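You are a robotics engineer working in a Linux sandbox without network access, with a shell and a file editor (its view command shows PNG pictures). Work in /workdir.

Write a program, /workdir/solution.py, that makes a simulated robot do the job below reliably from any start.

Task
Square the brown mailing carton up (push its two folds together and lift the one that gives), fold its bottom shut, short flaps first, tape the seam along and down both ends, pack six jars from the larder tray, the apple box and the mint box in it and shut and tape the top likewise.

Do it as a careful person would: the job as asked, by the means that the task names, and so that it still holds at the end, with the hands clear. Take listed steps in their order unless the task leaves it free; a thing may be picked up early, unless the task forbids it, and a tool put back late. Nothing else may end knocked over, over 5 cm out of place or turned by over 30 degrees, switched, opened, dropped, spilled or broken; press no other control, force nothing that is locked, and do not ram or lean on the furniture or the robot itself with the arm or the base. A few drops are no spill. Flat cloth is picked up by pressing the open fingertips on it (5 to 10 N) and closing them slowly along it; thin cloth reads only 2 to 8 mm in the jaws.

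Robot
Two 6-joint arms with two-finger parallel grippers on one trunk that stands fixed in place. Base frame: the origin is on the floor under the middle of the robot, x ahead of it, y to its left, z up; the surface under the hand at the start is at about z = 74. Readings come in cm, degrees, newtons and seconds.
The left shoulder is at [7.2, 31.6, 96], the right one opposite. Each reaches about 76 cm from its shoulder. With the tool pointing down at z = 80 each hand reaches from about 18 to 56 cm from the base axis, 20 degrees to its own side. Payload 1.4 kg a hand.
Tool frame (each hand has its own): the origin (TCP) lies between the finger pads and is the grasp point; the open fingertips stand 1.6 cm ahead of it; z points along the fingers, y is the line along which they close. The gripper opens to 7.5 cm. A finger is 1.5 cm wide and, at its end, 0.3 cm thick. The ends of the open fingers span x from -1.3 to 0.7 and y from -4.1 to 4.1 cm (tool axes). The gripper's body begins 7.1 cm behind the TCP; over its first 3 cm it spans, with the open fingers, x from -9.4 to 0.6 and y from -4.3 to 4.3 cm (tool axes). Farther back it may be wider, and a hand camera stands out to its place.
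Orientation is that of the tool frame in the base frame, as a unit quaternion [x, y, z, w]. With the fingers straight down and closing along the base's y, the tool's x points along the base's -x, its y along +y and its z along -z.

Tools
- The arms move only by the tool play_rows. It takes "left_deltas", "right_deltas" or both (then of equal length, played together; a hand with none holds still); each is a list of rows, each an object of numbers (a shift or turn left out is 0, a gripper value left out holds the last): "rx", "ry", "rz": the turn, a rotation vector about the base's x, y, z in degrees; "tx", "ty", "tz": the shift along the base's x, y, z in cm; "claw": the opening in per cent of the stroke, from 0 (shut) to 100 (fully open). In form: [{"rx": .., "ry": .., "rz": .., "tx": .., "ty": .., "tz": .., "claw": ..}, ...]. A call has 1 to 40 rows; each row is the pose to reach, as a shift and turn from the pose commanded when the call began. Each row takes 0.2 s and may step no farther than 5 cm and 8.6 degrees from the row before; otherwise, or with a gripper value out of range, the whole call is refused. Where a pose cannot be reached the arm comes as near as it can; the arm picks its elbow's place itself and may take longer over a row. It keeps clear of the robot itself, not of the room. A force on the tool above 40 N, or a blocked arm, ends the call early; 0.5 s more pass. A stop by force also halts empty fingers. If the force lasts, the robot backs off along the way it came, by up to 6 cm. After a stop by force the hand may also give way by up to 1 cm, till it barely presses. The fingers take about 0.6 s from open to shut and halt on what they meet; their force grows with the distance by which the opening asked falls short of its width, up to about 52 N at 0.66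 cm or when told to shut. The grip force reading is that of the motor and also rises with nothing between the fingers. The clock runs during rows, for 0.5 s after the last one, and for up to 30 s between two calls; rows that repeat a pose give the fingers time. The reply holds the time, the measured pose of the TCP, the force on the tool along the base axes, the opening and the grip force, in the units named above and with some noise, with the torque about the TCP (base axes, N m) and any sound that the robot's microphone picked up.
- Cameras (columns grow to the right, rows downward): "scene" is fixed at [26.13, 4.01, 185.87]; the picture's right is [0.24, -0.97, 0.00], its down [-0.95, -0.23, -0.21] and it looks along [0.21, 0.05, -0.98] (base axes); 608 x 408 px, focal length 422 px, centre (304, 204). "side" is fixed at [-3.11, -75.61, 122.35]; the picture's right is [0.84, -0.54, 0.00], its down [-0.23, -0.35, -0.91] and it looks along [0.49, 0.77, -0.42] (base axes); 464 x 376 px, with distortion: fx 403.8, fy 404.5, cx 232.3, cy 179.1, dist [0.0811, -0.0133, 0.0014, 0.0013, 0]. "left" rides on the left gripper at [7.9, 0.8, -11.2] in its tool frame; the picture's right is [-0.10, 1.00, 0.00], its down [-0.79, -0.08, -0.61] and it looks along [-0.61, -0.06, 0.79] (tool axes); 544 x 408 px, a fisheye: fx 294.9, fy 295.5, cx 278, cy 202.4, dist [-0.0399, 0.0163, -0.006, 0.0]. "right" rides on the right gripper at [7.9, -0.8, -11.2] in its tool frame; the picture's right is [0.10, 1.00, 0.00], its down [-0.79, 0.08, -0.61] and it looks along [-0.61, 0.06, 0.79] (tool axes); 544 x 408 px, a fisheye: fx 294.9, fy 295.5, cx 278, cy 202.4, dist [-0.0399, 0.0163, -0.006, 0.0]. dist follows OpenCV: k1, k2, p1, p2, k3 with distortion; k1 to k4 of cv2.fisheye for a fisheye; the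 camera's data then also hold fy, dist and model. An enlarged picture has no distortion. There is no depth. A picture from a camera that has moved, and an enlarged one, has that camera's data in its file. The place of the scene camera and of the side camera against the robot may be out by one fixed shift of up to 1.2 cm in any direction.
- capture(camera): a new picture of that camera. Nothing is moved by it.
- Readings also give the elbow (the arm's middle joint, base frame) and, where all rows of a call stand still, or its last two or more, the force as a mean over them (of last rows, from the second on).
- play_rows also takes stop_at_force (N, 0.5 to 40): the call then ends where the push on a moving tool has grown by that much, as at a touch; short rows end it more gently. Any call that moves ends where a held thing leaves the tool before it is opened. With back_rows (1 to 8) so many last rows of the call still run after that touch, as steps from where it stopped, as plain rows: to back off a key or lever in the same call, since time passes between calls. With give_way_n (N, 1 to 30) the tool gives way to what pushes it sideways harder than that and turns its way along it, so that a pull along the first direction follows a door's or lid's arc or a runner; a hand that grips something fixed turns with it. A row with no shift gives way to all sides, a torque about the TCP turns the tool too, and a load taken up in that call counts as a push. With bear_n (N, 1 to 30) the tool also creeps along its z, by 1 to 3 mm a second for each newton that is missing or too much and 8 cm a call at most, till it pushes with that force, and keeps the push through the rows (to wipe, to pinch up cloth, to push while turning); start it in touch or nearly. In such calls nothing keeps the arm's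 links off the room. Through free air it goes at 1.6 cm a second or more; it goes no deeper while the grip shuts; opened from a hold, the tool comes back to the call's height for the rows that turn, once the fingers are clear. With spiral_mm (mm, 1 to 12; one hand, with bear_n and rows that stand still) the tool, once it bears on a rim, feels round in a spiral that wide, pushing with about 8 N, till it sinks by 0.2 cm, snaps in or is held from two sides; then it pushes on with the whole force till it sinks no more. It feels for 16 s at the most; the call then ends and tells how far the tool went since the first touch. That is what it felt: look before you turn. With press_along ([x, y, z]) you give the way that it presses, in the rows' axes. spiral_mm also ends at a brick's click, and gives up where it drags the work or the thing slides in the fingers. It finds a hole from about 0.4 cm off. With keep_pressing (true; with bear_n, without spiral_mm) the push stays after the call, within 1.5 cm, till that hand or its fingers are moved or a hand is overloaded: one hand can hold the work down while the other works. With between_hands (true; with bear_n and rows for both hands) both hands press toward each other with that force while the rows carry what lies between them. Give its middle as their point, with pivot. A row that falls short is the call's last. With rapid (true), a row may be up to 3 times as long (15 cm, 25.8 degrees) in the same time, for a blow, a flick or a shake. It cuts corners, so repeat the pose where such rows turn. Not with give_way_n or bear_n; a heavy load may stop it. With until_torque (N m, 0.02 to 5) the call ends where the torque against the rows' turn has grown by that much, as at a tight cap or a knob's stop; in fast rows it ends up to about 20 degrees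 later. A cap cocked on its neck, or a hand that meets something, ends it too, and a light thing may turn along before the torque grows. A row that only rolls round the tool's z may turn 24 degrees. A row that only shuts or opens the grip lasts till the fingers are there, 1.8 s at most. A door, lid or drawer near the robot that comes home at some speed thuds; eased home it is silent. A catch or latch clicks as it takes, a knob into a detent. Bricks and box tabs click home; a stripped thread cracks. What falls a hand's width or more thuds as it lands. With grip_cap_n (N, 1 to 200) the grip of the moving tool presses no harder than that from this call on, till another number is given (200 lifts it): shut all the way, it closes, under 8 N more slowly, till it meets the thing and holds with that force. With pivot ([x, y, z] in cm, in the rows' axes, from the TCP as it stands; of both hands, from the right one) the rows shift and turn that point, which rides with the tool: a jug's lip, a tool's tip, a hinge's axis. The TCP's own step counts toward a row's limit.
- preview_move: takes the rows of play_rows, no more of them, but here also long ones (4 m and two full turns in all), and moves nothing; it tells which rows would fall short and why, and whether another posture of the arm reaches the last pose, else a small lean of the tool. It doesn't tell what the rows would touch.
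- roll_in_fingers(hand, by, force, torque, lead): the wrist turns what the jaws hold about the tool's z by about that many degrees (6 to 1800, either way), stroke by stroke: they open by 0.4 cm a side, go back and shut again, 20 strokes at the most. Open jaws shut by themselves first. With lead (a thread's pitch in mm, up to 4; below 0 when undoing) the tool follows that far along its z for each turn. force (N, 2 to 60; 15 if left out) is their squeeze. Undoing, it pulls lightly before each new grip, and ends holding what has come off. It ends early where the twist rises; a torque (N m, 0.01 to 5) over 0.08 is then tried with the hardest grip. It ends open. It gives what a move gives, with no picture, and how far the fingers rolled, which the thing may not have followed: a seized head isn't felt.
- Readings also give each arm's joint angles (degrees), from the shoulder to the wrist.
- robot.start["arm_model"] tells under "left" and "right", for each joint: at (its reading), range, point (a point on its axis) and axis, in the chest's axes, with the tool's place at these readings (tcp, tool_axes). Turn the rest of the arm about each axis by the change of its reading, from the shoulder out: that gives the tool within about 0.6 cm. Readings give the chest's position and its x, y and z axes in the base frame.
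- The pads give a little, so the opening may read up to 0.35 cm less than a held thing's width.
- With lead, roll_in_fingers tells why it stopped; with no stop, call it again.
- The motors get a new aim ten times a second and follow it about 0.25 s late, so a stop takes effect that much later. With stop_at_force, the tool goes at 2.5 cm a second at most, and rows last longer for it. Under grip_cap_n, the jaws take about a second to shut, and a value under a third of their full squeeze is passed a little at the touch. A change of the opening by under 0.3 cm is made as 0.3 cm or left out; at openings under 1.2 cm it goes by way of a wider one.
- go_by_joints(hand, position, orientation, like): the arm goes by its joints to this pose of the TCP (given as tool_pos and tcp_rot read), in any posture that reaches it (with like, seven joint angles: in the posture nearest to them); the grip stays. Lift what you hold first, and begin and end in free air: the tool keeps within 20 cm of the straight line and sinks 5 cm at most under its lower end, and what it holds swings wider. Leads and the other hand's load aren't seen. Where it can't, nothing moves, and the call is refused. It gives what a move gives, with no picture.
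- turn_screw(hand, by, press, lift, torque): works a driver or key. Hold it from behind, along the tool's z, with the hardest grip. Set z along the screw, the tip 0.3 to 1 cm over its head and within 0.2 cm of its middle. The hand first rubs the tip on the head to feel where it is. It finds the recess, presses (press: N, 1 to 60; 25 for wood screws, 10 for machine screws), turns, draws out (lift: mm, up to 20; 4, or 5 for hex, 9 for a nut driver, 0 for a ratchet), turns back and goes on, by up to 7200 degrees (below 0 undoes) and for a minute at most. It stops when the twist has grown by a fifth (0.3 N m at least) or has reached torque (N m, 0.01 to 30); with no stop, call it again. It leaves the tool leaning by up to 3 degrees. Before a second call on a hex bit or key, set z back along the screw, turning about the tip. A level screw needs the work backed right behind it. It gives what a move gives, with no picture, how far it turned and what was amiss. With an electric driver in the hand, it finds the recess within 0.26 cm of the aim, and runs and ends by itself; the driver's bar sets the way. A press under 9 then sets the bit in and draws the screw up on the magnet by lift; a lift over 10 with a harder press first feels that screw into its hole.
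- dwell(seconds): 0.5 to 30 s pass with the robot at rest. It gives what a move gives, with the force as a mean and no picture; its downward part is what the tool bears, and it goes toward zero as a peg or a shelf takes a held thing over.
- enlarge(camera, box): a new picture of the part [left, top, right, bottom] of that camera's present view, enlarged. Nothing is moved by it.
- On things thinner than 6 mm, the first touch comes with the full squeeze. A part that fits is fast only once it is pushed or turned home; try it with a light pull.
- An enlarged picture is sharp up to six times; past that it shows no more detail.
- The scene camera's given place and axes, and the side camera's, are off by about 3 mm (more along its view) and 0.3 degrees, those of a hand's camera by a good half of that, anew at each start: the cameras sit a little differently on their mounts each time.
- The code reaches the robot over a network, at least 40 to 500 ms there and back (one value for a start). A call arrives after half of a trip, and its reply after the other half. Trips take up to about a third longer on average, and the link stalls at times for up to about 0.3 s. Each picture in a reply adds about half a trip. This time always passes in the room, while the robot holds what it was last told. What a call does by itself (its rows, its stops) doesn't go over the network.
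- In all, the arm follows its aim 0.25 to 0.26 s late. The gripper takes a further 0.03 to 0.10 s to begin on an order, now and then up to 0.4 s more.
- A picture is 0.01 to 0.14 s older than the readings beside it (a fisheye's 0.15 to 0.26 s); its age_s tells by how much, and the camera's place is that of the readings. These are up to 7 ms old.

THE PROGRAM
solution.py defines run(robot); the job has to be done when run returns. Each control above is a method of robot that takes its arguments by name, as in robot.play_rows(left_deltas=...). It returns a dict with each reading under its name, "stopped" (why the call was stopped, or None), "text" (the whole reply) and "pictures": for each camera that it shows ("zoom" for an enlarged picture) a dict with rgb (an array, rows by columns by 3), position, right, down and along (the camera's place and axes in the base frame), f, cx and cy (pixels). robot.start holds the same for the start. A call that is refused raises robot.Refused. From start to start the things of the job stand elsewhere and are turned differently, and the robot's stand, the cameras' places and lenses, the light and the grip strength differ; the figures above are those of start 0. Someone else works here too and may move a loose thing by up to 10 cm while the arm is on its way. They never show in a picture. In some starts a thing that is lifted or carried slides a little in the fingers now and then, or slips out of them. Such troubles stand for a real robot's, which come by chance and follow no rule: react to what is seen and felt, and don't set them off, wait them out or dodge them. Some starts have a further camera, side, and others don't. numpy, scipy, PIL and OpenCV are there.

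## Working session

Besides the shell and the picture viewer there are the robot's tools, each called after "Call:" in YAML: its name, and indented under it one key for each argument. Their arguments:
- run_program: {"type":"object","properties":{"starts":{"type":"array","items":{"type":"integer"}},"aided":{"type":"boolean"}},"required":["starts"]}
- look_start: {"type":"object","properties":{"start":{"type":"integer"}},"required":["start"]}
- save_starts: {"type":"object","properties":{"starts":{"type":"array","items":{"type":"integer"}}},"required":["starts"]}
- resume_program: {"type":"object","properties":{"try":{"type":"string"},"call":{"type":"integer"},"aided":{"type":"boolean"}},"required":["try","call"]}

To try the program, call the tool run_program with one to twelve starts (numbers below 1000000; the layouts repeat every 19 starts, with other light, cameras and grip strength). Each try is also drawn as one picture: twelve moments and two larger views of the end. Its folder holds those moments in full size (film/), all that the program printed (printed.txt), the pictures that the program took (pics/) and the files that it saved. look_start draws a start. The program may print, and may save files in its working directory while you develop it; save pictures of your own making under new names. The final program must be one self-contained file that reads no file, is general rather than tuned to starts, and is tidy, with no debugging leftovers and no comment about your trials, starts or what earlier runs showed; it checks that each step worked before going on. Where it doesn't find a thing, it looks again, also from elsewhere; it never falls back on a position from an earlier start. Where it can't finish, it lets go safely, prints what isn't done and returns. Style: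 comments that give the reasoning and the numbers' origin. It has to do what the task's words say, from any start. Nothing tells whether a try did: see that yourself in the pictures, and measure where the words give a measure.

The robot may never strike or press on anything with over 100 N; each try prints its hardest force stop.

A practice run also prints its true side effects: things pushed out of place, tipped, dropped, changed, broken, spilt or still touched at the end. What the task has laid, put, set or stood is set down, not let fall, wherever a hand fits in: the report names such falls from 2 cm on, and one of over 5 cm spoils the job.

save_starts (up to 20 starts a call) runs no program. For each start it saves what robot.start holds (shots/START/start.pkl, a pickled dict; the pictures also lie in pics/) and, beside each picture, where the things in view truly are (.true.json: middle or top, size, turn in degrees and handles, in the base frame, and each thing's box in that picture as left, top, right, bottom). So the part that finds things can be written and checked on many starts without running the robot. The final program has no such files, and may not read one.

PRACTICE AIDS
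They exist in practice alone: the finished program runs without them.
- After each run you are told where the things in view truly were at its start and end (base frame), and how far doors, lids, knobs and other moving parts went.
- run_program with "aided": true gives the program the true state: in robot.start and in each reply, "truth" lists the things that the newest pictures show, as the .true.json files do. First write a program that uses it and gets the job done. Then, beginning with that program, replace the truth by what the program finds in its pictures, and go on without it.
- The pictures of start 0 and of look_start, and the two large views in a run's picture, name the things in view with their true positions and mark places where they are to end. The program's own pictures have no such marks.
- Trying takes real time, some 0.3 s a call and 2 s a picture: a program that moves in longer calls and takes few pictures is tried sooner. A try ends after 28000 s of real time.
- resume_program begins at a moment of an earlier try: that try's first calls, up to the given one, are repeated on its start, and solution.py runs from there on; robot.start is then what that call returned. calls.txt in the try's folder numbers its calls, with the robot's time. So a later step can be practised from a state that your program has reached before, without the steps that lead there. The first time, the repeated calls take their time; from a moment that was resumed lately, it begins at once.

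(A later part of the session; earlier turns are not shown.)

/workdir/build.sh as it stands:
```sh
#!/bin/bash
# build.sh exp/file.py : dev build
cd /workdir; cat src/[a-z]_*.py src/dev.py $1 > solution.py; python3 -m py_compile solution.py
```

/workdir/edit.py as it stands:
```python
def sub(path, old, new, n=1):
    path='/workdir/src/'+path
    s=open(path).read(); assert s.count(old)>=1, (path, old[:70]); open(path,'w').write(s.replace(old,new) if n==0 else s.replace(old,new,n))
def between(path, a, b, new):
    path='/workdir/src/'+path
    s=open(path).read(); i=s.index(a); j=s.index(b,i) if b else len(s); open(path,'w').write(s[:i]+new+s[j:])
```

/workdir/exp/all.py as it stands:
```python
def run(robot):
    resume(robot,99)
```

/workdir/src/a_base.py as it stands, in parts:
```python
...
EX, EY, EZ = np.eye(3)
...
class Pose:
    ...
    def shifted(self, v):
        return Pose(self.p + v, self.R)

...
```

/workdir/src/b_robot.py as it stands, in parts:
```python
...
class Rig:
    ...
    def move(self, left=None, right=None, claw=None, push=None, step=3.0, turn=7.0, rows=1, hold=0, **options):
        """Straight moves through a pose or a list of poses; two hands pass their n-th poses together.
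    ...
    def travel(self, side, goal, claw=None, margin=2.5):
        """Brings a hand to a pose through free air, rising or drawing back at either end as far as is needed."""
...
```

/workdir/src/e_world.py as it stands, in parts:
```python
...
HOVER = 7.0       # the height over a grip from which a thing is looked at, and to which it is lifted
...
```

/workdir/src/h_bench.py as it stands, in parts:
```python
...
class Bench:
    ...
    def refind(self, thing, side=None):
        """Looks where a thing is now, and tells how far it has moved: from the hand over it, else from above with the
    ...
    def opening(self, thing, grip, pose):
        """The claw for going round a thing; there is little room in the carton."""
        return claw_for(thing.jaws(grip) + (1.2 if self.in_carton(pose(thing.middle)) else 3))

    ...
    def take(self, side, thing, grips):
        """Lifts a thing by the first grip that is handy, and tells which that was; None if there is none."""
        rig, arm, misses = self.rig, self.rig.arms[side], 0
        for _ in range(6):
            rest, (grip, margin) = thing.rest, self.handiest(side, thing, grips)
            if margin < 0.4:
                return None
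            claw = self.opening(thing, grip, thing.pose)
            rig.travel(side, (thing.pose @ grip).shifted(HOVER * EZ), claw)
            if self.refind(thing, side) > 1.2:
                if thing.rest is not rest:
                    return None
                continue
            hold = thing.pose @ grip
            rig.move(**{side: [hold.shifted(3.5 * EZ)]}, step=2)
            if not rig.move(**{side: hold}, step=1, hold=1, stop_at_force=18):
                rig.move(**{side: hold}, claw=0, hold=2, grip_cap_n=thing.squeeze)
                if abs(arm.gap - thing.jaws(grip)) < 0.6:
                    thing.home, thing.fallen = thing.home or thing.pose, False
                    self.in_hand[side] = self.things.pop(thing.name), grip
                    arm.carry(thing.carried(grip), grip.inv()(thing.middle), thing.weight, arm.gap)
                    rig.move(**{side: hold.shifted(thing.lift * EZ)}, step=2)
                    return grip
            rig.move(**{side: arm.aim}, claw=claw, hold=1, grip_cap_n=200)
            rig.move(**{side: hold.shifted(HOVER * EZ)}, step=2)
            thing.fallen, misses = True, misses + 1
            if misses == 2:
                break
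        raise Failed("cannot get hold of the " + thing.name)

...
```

```bash
cd /workdir && python3 - <<'EOF'
from edit import *
sub('h_bench.py','''            claw = self.opening(thing, grip, thing.pose)
            rig.travel(side, (thing.pose @ grip).shifted(HOVER * EZ), claw)
            if self.refind(thing, side) > 1.2:
                if thing.rest is not rest:
                    return None
                continue
            hold = thing.pose @ grip
            rig.move(**{side: [hold.shifted(3.5 * EZ)]}, step=2)
''','''            claw, above = self.opening(thing, grip, thing.pose), (thing.pose @ grip).shifted(HOVER * EZ)
            rig.travel(side, above, claw)
            if self.refind(thing, side) > 1.2:
                if thing.rest is not rest:
                    return None
                continue
            hold = thing.pose @ grip
            rig.travel(side, above, claw)
            rig.move(**{side: hold.shifted(3.5 * EZ)}, step=2)
''')
EOF
cat dryall.py; export OMP_NUM_THREADS=1; ./build.sh exp/all.py; (for n in 1 8 3 5 7; do python3 dryall.py $n > dry$n.txt 2>&1; done) & (for n in 9 14 0 13 17; do python3 dryall.py $n > dry$n.txt 2>&1; done); wait; for n in 1 8 3 5 7 9 14 0 13 17; do echo "-- $n"; cut -c1-170 dry$n.txt | head -8; done
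```

```text
"""kinematic dry run of the whole job on layout N: python3 dryall.py N [v]"""
import runpy, pickle, os, sys, json, numpy as np, glob, io, contextlib
from scipy.spatial.transform import Rotation
os.environ['DRY']='1'; os.makedirs('/tmp/dry', exist_ok=True)
G = runpy.run_path('/workdir/solution.py'); G = G['run'].__globals__; globals().update({k:v for k,v in G.items() if not k.startswith('__')})
N=int(sys.argv[1]); V=len(sys.argv)>2
LAY={0:(19,36.5),1:(29,21.5),2:(24,26.5),3:(24,26.5),4:(29,21.5),5:(29,41.5),6:(24,21.5),7:(19,26.5),11:(19,26.5),8:(14,26.5),9:(34,31.5),10:(19,31.5),18:(19,31.5),12:(19,36.5),16:(19,36.5),13:(24,36.5),14:(24,41.5),15:(24,41.5),17:(24,31.5)}
S = pickle.load(open(f'/workdir/shots/{N}/start.pkl', 'rb')); S.pop('truth',None)
D={}; JARS=set()
for f in glob.glob(f'/workdir/shots/{N}/pics/*.true.json'):
    for t in json.load(open(f))['things']:
        if t['name']=='jar': JARS.add(tuple(t['centre']))
        else: D[t['name']]=t
SNAP=[0]
_go=Strip.go
def go(s,*st,**k): SNAP[0]=int(st[-1][2]==44); return _go(s,*st,**k)
Strip.go=go; Strip.miss=lambda s:np.zeros(3)
class Mock:
    class Refused(Exception): pass
    start = S; width=0.35
    def __init__(s): s.t = 0; s.claw=dict(left=100,right=100); s.w=dict(left=0,right=0); s.told={k:Pose(S[k+'_tool_pos'],Rotation.from_quat(S[k+'_tcp_rot']).as_matrix()) for k in SIDES}
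    def reply(s):
        r = dict(stopped=None, text='heard: rip'+' snap'*SNAP[0], time=s.t, pictures={})
        for k in SIDES:
            p = s.told[k]; q = solve_arm(k, p)[0]
            r.update({k+'_joint angles': np.insert(q, 2, 0), k+'_tool_pos': p.p, k+'_tcp_rot': Rotation.from_matrix(p.R).as_quat(), k+'_ft_force': [0,0,7], k+'_moment': [0,0,0], k+'_finger_gap': max(s.claw[k]*.075,s.w[k]), k+'_finger_force': 20})
        return r
    def play_rows(s, **a):
        for k in SIDES:
            rows = a.get(k+'_deltas')
            if not rows: continue
            p0 = last = s.told[k]; assert len(rows) <= 40
            for r in rows:
                p = Pose(p0.p + [r['tx'], r['ty'], r['tz']], from_rotvec([r['rx'], r['ry'], r['rz']]) @ p0.R)
                d, an = last.gap(p); assert d <= 5 and an <= 8.6, (d, an); assert 0<=r['claw']<=100; last = p
            s.told[k] = last; s.claw[k] = r['claw']; n = len(rows)
            if r['claw']>0: s.w[k]=0
            elif 'grip_cap_n' in a: s.w[k]=.35 if a['grip_cap_n']==20 else s.width
        s.t += 0.2*n + 0.7
        return s.reply()
    def dwell(s, seconds): s.t += seconds; return s.reply()
m = Mock()
def survey(self):
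    self.rig.move(**PARK, step=4.5, turn=8.2); e,ty=LAY[N]; self.corner=vec(e,ty-92); T=self.things
    T['card']=Block(Pose((e+57,0,TABLE)),(10,200,70)); c=D['brown mailing carton']
    T['carton']=tube(place(*c['centre'][:2],c['yaw']+90)@Pose((0,-7.55,0)),FLAT)
    T['tape gun']=Gun('tape gun',place(e+26+N%3-1,ty-60+N%4-1.5,(N*7)%30-11,TABLE+GUN_Z))
    for k,p in enumerate(sorted(JARS)): T['jar %d'%(k+1)]=Jar('jar %d'%(k+1),Pose((*p[:2],81)))
    T['tray']=Block(Pose((e+25.5,ty,TABLE+.7)),(25.8,18.4,1.4))
    for n in BOXES: T[n]=Box(n,BOXES[n]); T[n].pose=place(*D[n]['centre'][:2],D[n]['yaw'],81.2)
Bench.survey=survey; Bench.refind=lambda *a:0; Bench.search=lambda *a:None; Job.see_carton=lambda *a,**k:0; Rig.look=lambda *a:None
G['gun_sits_right']=lambda v,g:True
CUR=['']
for K in (Jar,Box,Gun):
    def jaws(s,g,_j=K.jaws): m.width=_j(s,g); CUR[0]=s.name; return m.width
    K.jaws=jaws
_p=G['_play']; import traceback
def play(self,tracks,**o):
    fr=[f for f in traceback.extract_stack() if 'solution' in f.filename and f.name not in ('move','<lambda>')]; where='%s:%d'%(fr[-1].name,fr[-1].lineno)+(' <%s:%d'%(fr[-2].name,fr[-2].lineno) if len(fr)>1 else '')
    n=len(next(iter(tracks.values()))); worst={}
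    for k in range(n):
        B={s:a.shape(*tracks[s][k][:2]) if s in tracks else a.shape() for s,a in self.arms.items()}
        for s in tracks:
            c={name:t.distance(B[s]) for name,t in self.obstacles.items()}; c['arm']=Balls(B['left']).distance(B['right']); c['room']=self.arms[s].room(tracks[s][k][0],tracks[s][k][2])/2
            for name,v in c.items(): worst[s[0],name]=min(worst.get((s[0],name),99),v)
    free=fr[-1].name in ('travel','pack') or 'pack' in where and fr[-1].name=='let_go'
    bad={k:round(float(v),1) for k,v in worst.items() if v<(0.0 if free or k[1] not in ('carton','bench') else -2.5) and not (fr[-1].name in ('take','let_go') and k[1]==CUR[0])}
    if fr[-1].name in ('take','lower','let_go') and CUR[0]=='tape gun': bad.pop(('r','bench'),0)
    if bad: print('  LIMIT [%d]'%G['NCALL'][0],where,bad)
    return _p(self,tracks,**o)
Rig.play=play; Rig.call=lambda self,name,**a:(G['NCALL'].__setitem__(0,G['NCALL'][0]+1),G['_call'](self,name,**a))[1]
os.chdir('/tmp/dry'); buf = io.StringIO()
try:
    with contextlib.redirect_stdout(buf): G['run'](m)
finally:
    L = [l for l in buf.getvalue().split('\n') if l and (V or any(w in l for w in ('LIMIT','FAILED','margins','shift','MISHAP')))]
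    print('LAYOUT',N,LAY[N],'time %.0f calls %d'%(m.t,G['NCALL'][0])); print('\n'.join(L[:200 if V else 30]))
-- 1
LAYOUT 1 (29, 21.5) time 766 calls 349
[1] 0s margins 2.19 2.15 2.46 4.16 1.82
[1] 0s shift tape gun 6 True 1.23 ('right', array([ 36.7, -46.7,  76.9]), array([0., 0., 1.]))
[188] 0s shift jar 5 16 True 1.64 ('left', array([38. , 18. , 77.3]), array([0., 0., 1.]))
[212] 0s shift jar 6 22 True 6.73 ('left', array([38. , 27. , 77.3]), array([0., 0., 1.]))
[250] 0s shift mint box 4 True 1.9 ('right', array([ 41. , -57. ,  77.6]), array([0., 0., 1.]))
[337] 0s shift tape gun 17 True 2.65 ('right', array([ 59.1, -37.8,  76.9]), array([0., 0., 1.]))
-- 8
LAYOUT 8 (14, 26.5) time 709 calls 317
[1] 0s margins 2.19 2.15 2.01 7.37 2.15
[1] 0s shift tape gun 16 True 2.65 ('right', array([ 29.4, -44. ,  76.9]), array([0., 0., 1.]))
  LIMIT [276] travel:563 <hover:2011 {('r', 'card'): -1.0}
[305] 0s shift tape gun 10 True 2.65 ('right', array([ 44.5, -32.5,  76.9]), array([0., 0., 1.]))
-- 3
LAYOUT 3 (24, 26.5) time 751 calls 339
[1] 0s margins 2.19 2.15 3.2 7.37 2.05
[1] 0s shift tape gun 16 True 2.65 ('right', array([ 33.4, -44. ,  76.9]), array([0., 0., 1.]))
[216] 0s shift apple box 15 True 1.24 ('right', array([ 44. , -48. ,  77.6]), array([0., 0., 1.]))
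[241] 0s shift mint box 12 True 3.67 ('right', array([ 44. , -48. ,  77.6]), array([0., 0., 1.]))
[327] 0s shift tape gun 11 True 2.65 ('right', array([ 52.7, -29.8,  76.9]), array([0., 0., 1.]))
-- 5
LAYOUT 5 (29, 41.5) time 766 calls 349
[1] 0s margins 2.19 2.15 2.16 6.9 2.13
[1] 0s shift tape gun 16 True 2.13 ('right', array([ 34. , -39.7,  76.9]), array([0., 0., 1.]))
[188] 0s shift jar 5 19 True 1.8 ('left', array([38. , 36. , 77.3]), array([0., 0., 1.]))
[212] 0s shift jar 6 18 True 3.29 ('left', array([38. , 45. , 77.3]), array([0., 0., 1.]))
[251] 0s shift mint box 5 True 2.71 ('right', array([ 47. , -36. ,  77.6]), array([0., 0., 1.]))
[337] 0s shift tape gun 7 True 1.35 ('right', array([ 60.1, -17.9,  76.9]), array([0., 0., 1.]))
-- 7
LAYOUT 7 (19, 26.5) time 733 calls 328
[1] 0s margins 2.19 2.15 2.49 7.37 2.23
[1] 0s shift tape gun 16 True 2.23 ('right', array([ 27.4, -46. ,  76.9]), array([0., 0., 1.]))
[216] 0s shift apple box 14 True 3.8 ('right', array([ 41. , -48. ,  77.6]), array([0., 0., 1.]))
[316] 0s shift tape gun 8 True 2.23 ('right', array([ 48.8, -30. ,  76.9]), array([0., 0., 1.]))
-- 9
LAYOUT 9 (34, 31.5) time 772 calls 359
[1] 0s margins 1.06 1.47 2.43 2.44 2.47
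[1] 0s shift tape gun 15 True 2.65 ('right', array([ 38.7, -41.8,  76.9]), array([0., 0., 1.]))
[175] 0s shift jar 4 28 True 4.43 ('left', array([41. , 36. , 77.3]), array([0., 0., 1.]))
[199] 0s shift jar 5 13 True 1.79 ('left', array([41. , 27. , 77.3]), array([0., 0., 1.]))
[223] 0s shift jar 6 14 True 6.46 ('left', array([41. , 36. , 77.3]), array([0., 0., 1.]))
[261] 0s shift mint box 4 True 1.35 ('right', array([ 47. , -48. ,  77.6]), array([0., 0., 1.]))
[347] 0s shift tape gun 12 True 2.65 ('right', array([ 63.2, -28.1,  76.9]), array([0., 0., 1.]))
-- 14
LAYOUT 14 (24, 41.5) time 719 calls 327
[1] 0s margins 2.19 2.0 2.54 7.37 2.32
[1] 0s shift tape gun 18 True 2.32 ('right', array([ 32. , -37.7,  76.9]), array([0., 0., 1.]))
[201] 0s shift jar 6 27 True 4.18 ('left', array([41. , 45. , 77.7]), array([0., 0., 1.]))
  LIMIT [207] lower:1819 <put:1839 {('l', 'tray'): -0.2}
[315] 0s shift tape gun 8 True 2.2 ('right', array([ 55.1, -16.7,  76.9]), array([0., 0., 1.]))
-- 0
LAYOUT 0 (19, 36.5) time 725 calls 328
[1] 0s margins 2.19 2.15 2.05 7.37 2.23
[1] 0s shift tape gun 17 True 2.65 ('right', array([ 28.7, -37.8,  76.9]), array([0., 0., 1.]))
[229] 0s shift mint box 14 True 3.38 ('right', array([ 41. , -39. ,  77.6]), array([0., 0., 1.]))
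[316] 0s shift tape gun 11 True 2.65 ('right', array([ 48.2, -24.3,  76.9]), array([0., 0., 1.]))
-- 13
LAYOUT 13 (24, 36.5) time 702 calls 316
[1] 0s margins 2.19 2.15 2.62 7.37 2.01
[1] 0s shift tape gun 5 True 1.22 ('right', array([ 31.4, -38. ,  76.9]), array([0., 0., 1.]))
[304] 0s shift tape gun 16 True 2.65 ('right', array([ 54.2, -23.2,  76.9]), array([0., 0., 1.]))
-- 17
LAYOUT 17 (24, 31.5) time 708 calls 317
[1] 0s margins 2.19 2.15 2.28 7.37 2.65
[1] 0s shift tape gun 16 True 2.65 ('right', array([ 34.7, -41.8,  76.9]), array([0., 0., 1.]))
[305] 0s shift tape gun 9 True 2.65 ('right', array([ 54.3, -26.3,  76.9]), array([0., 0., 1.]))
```

```bash
cd /workdir && ./build.sh exp/all.py && rm -f dry[0-9]*.txt
```

```text
(no output)
```

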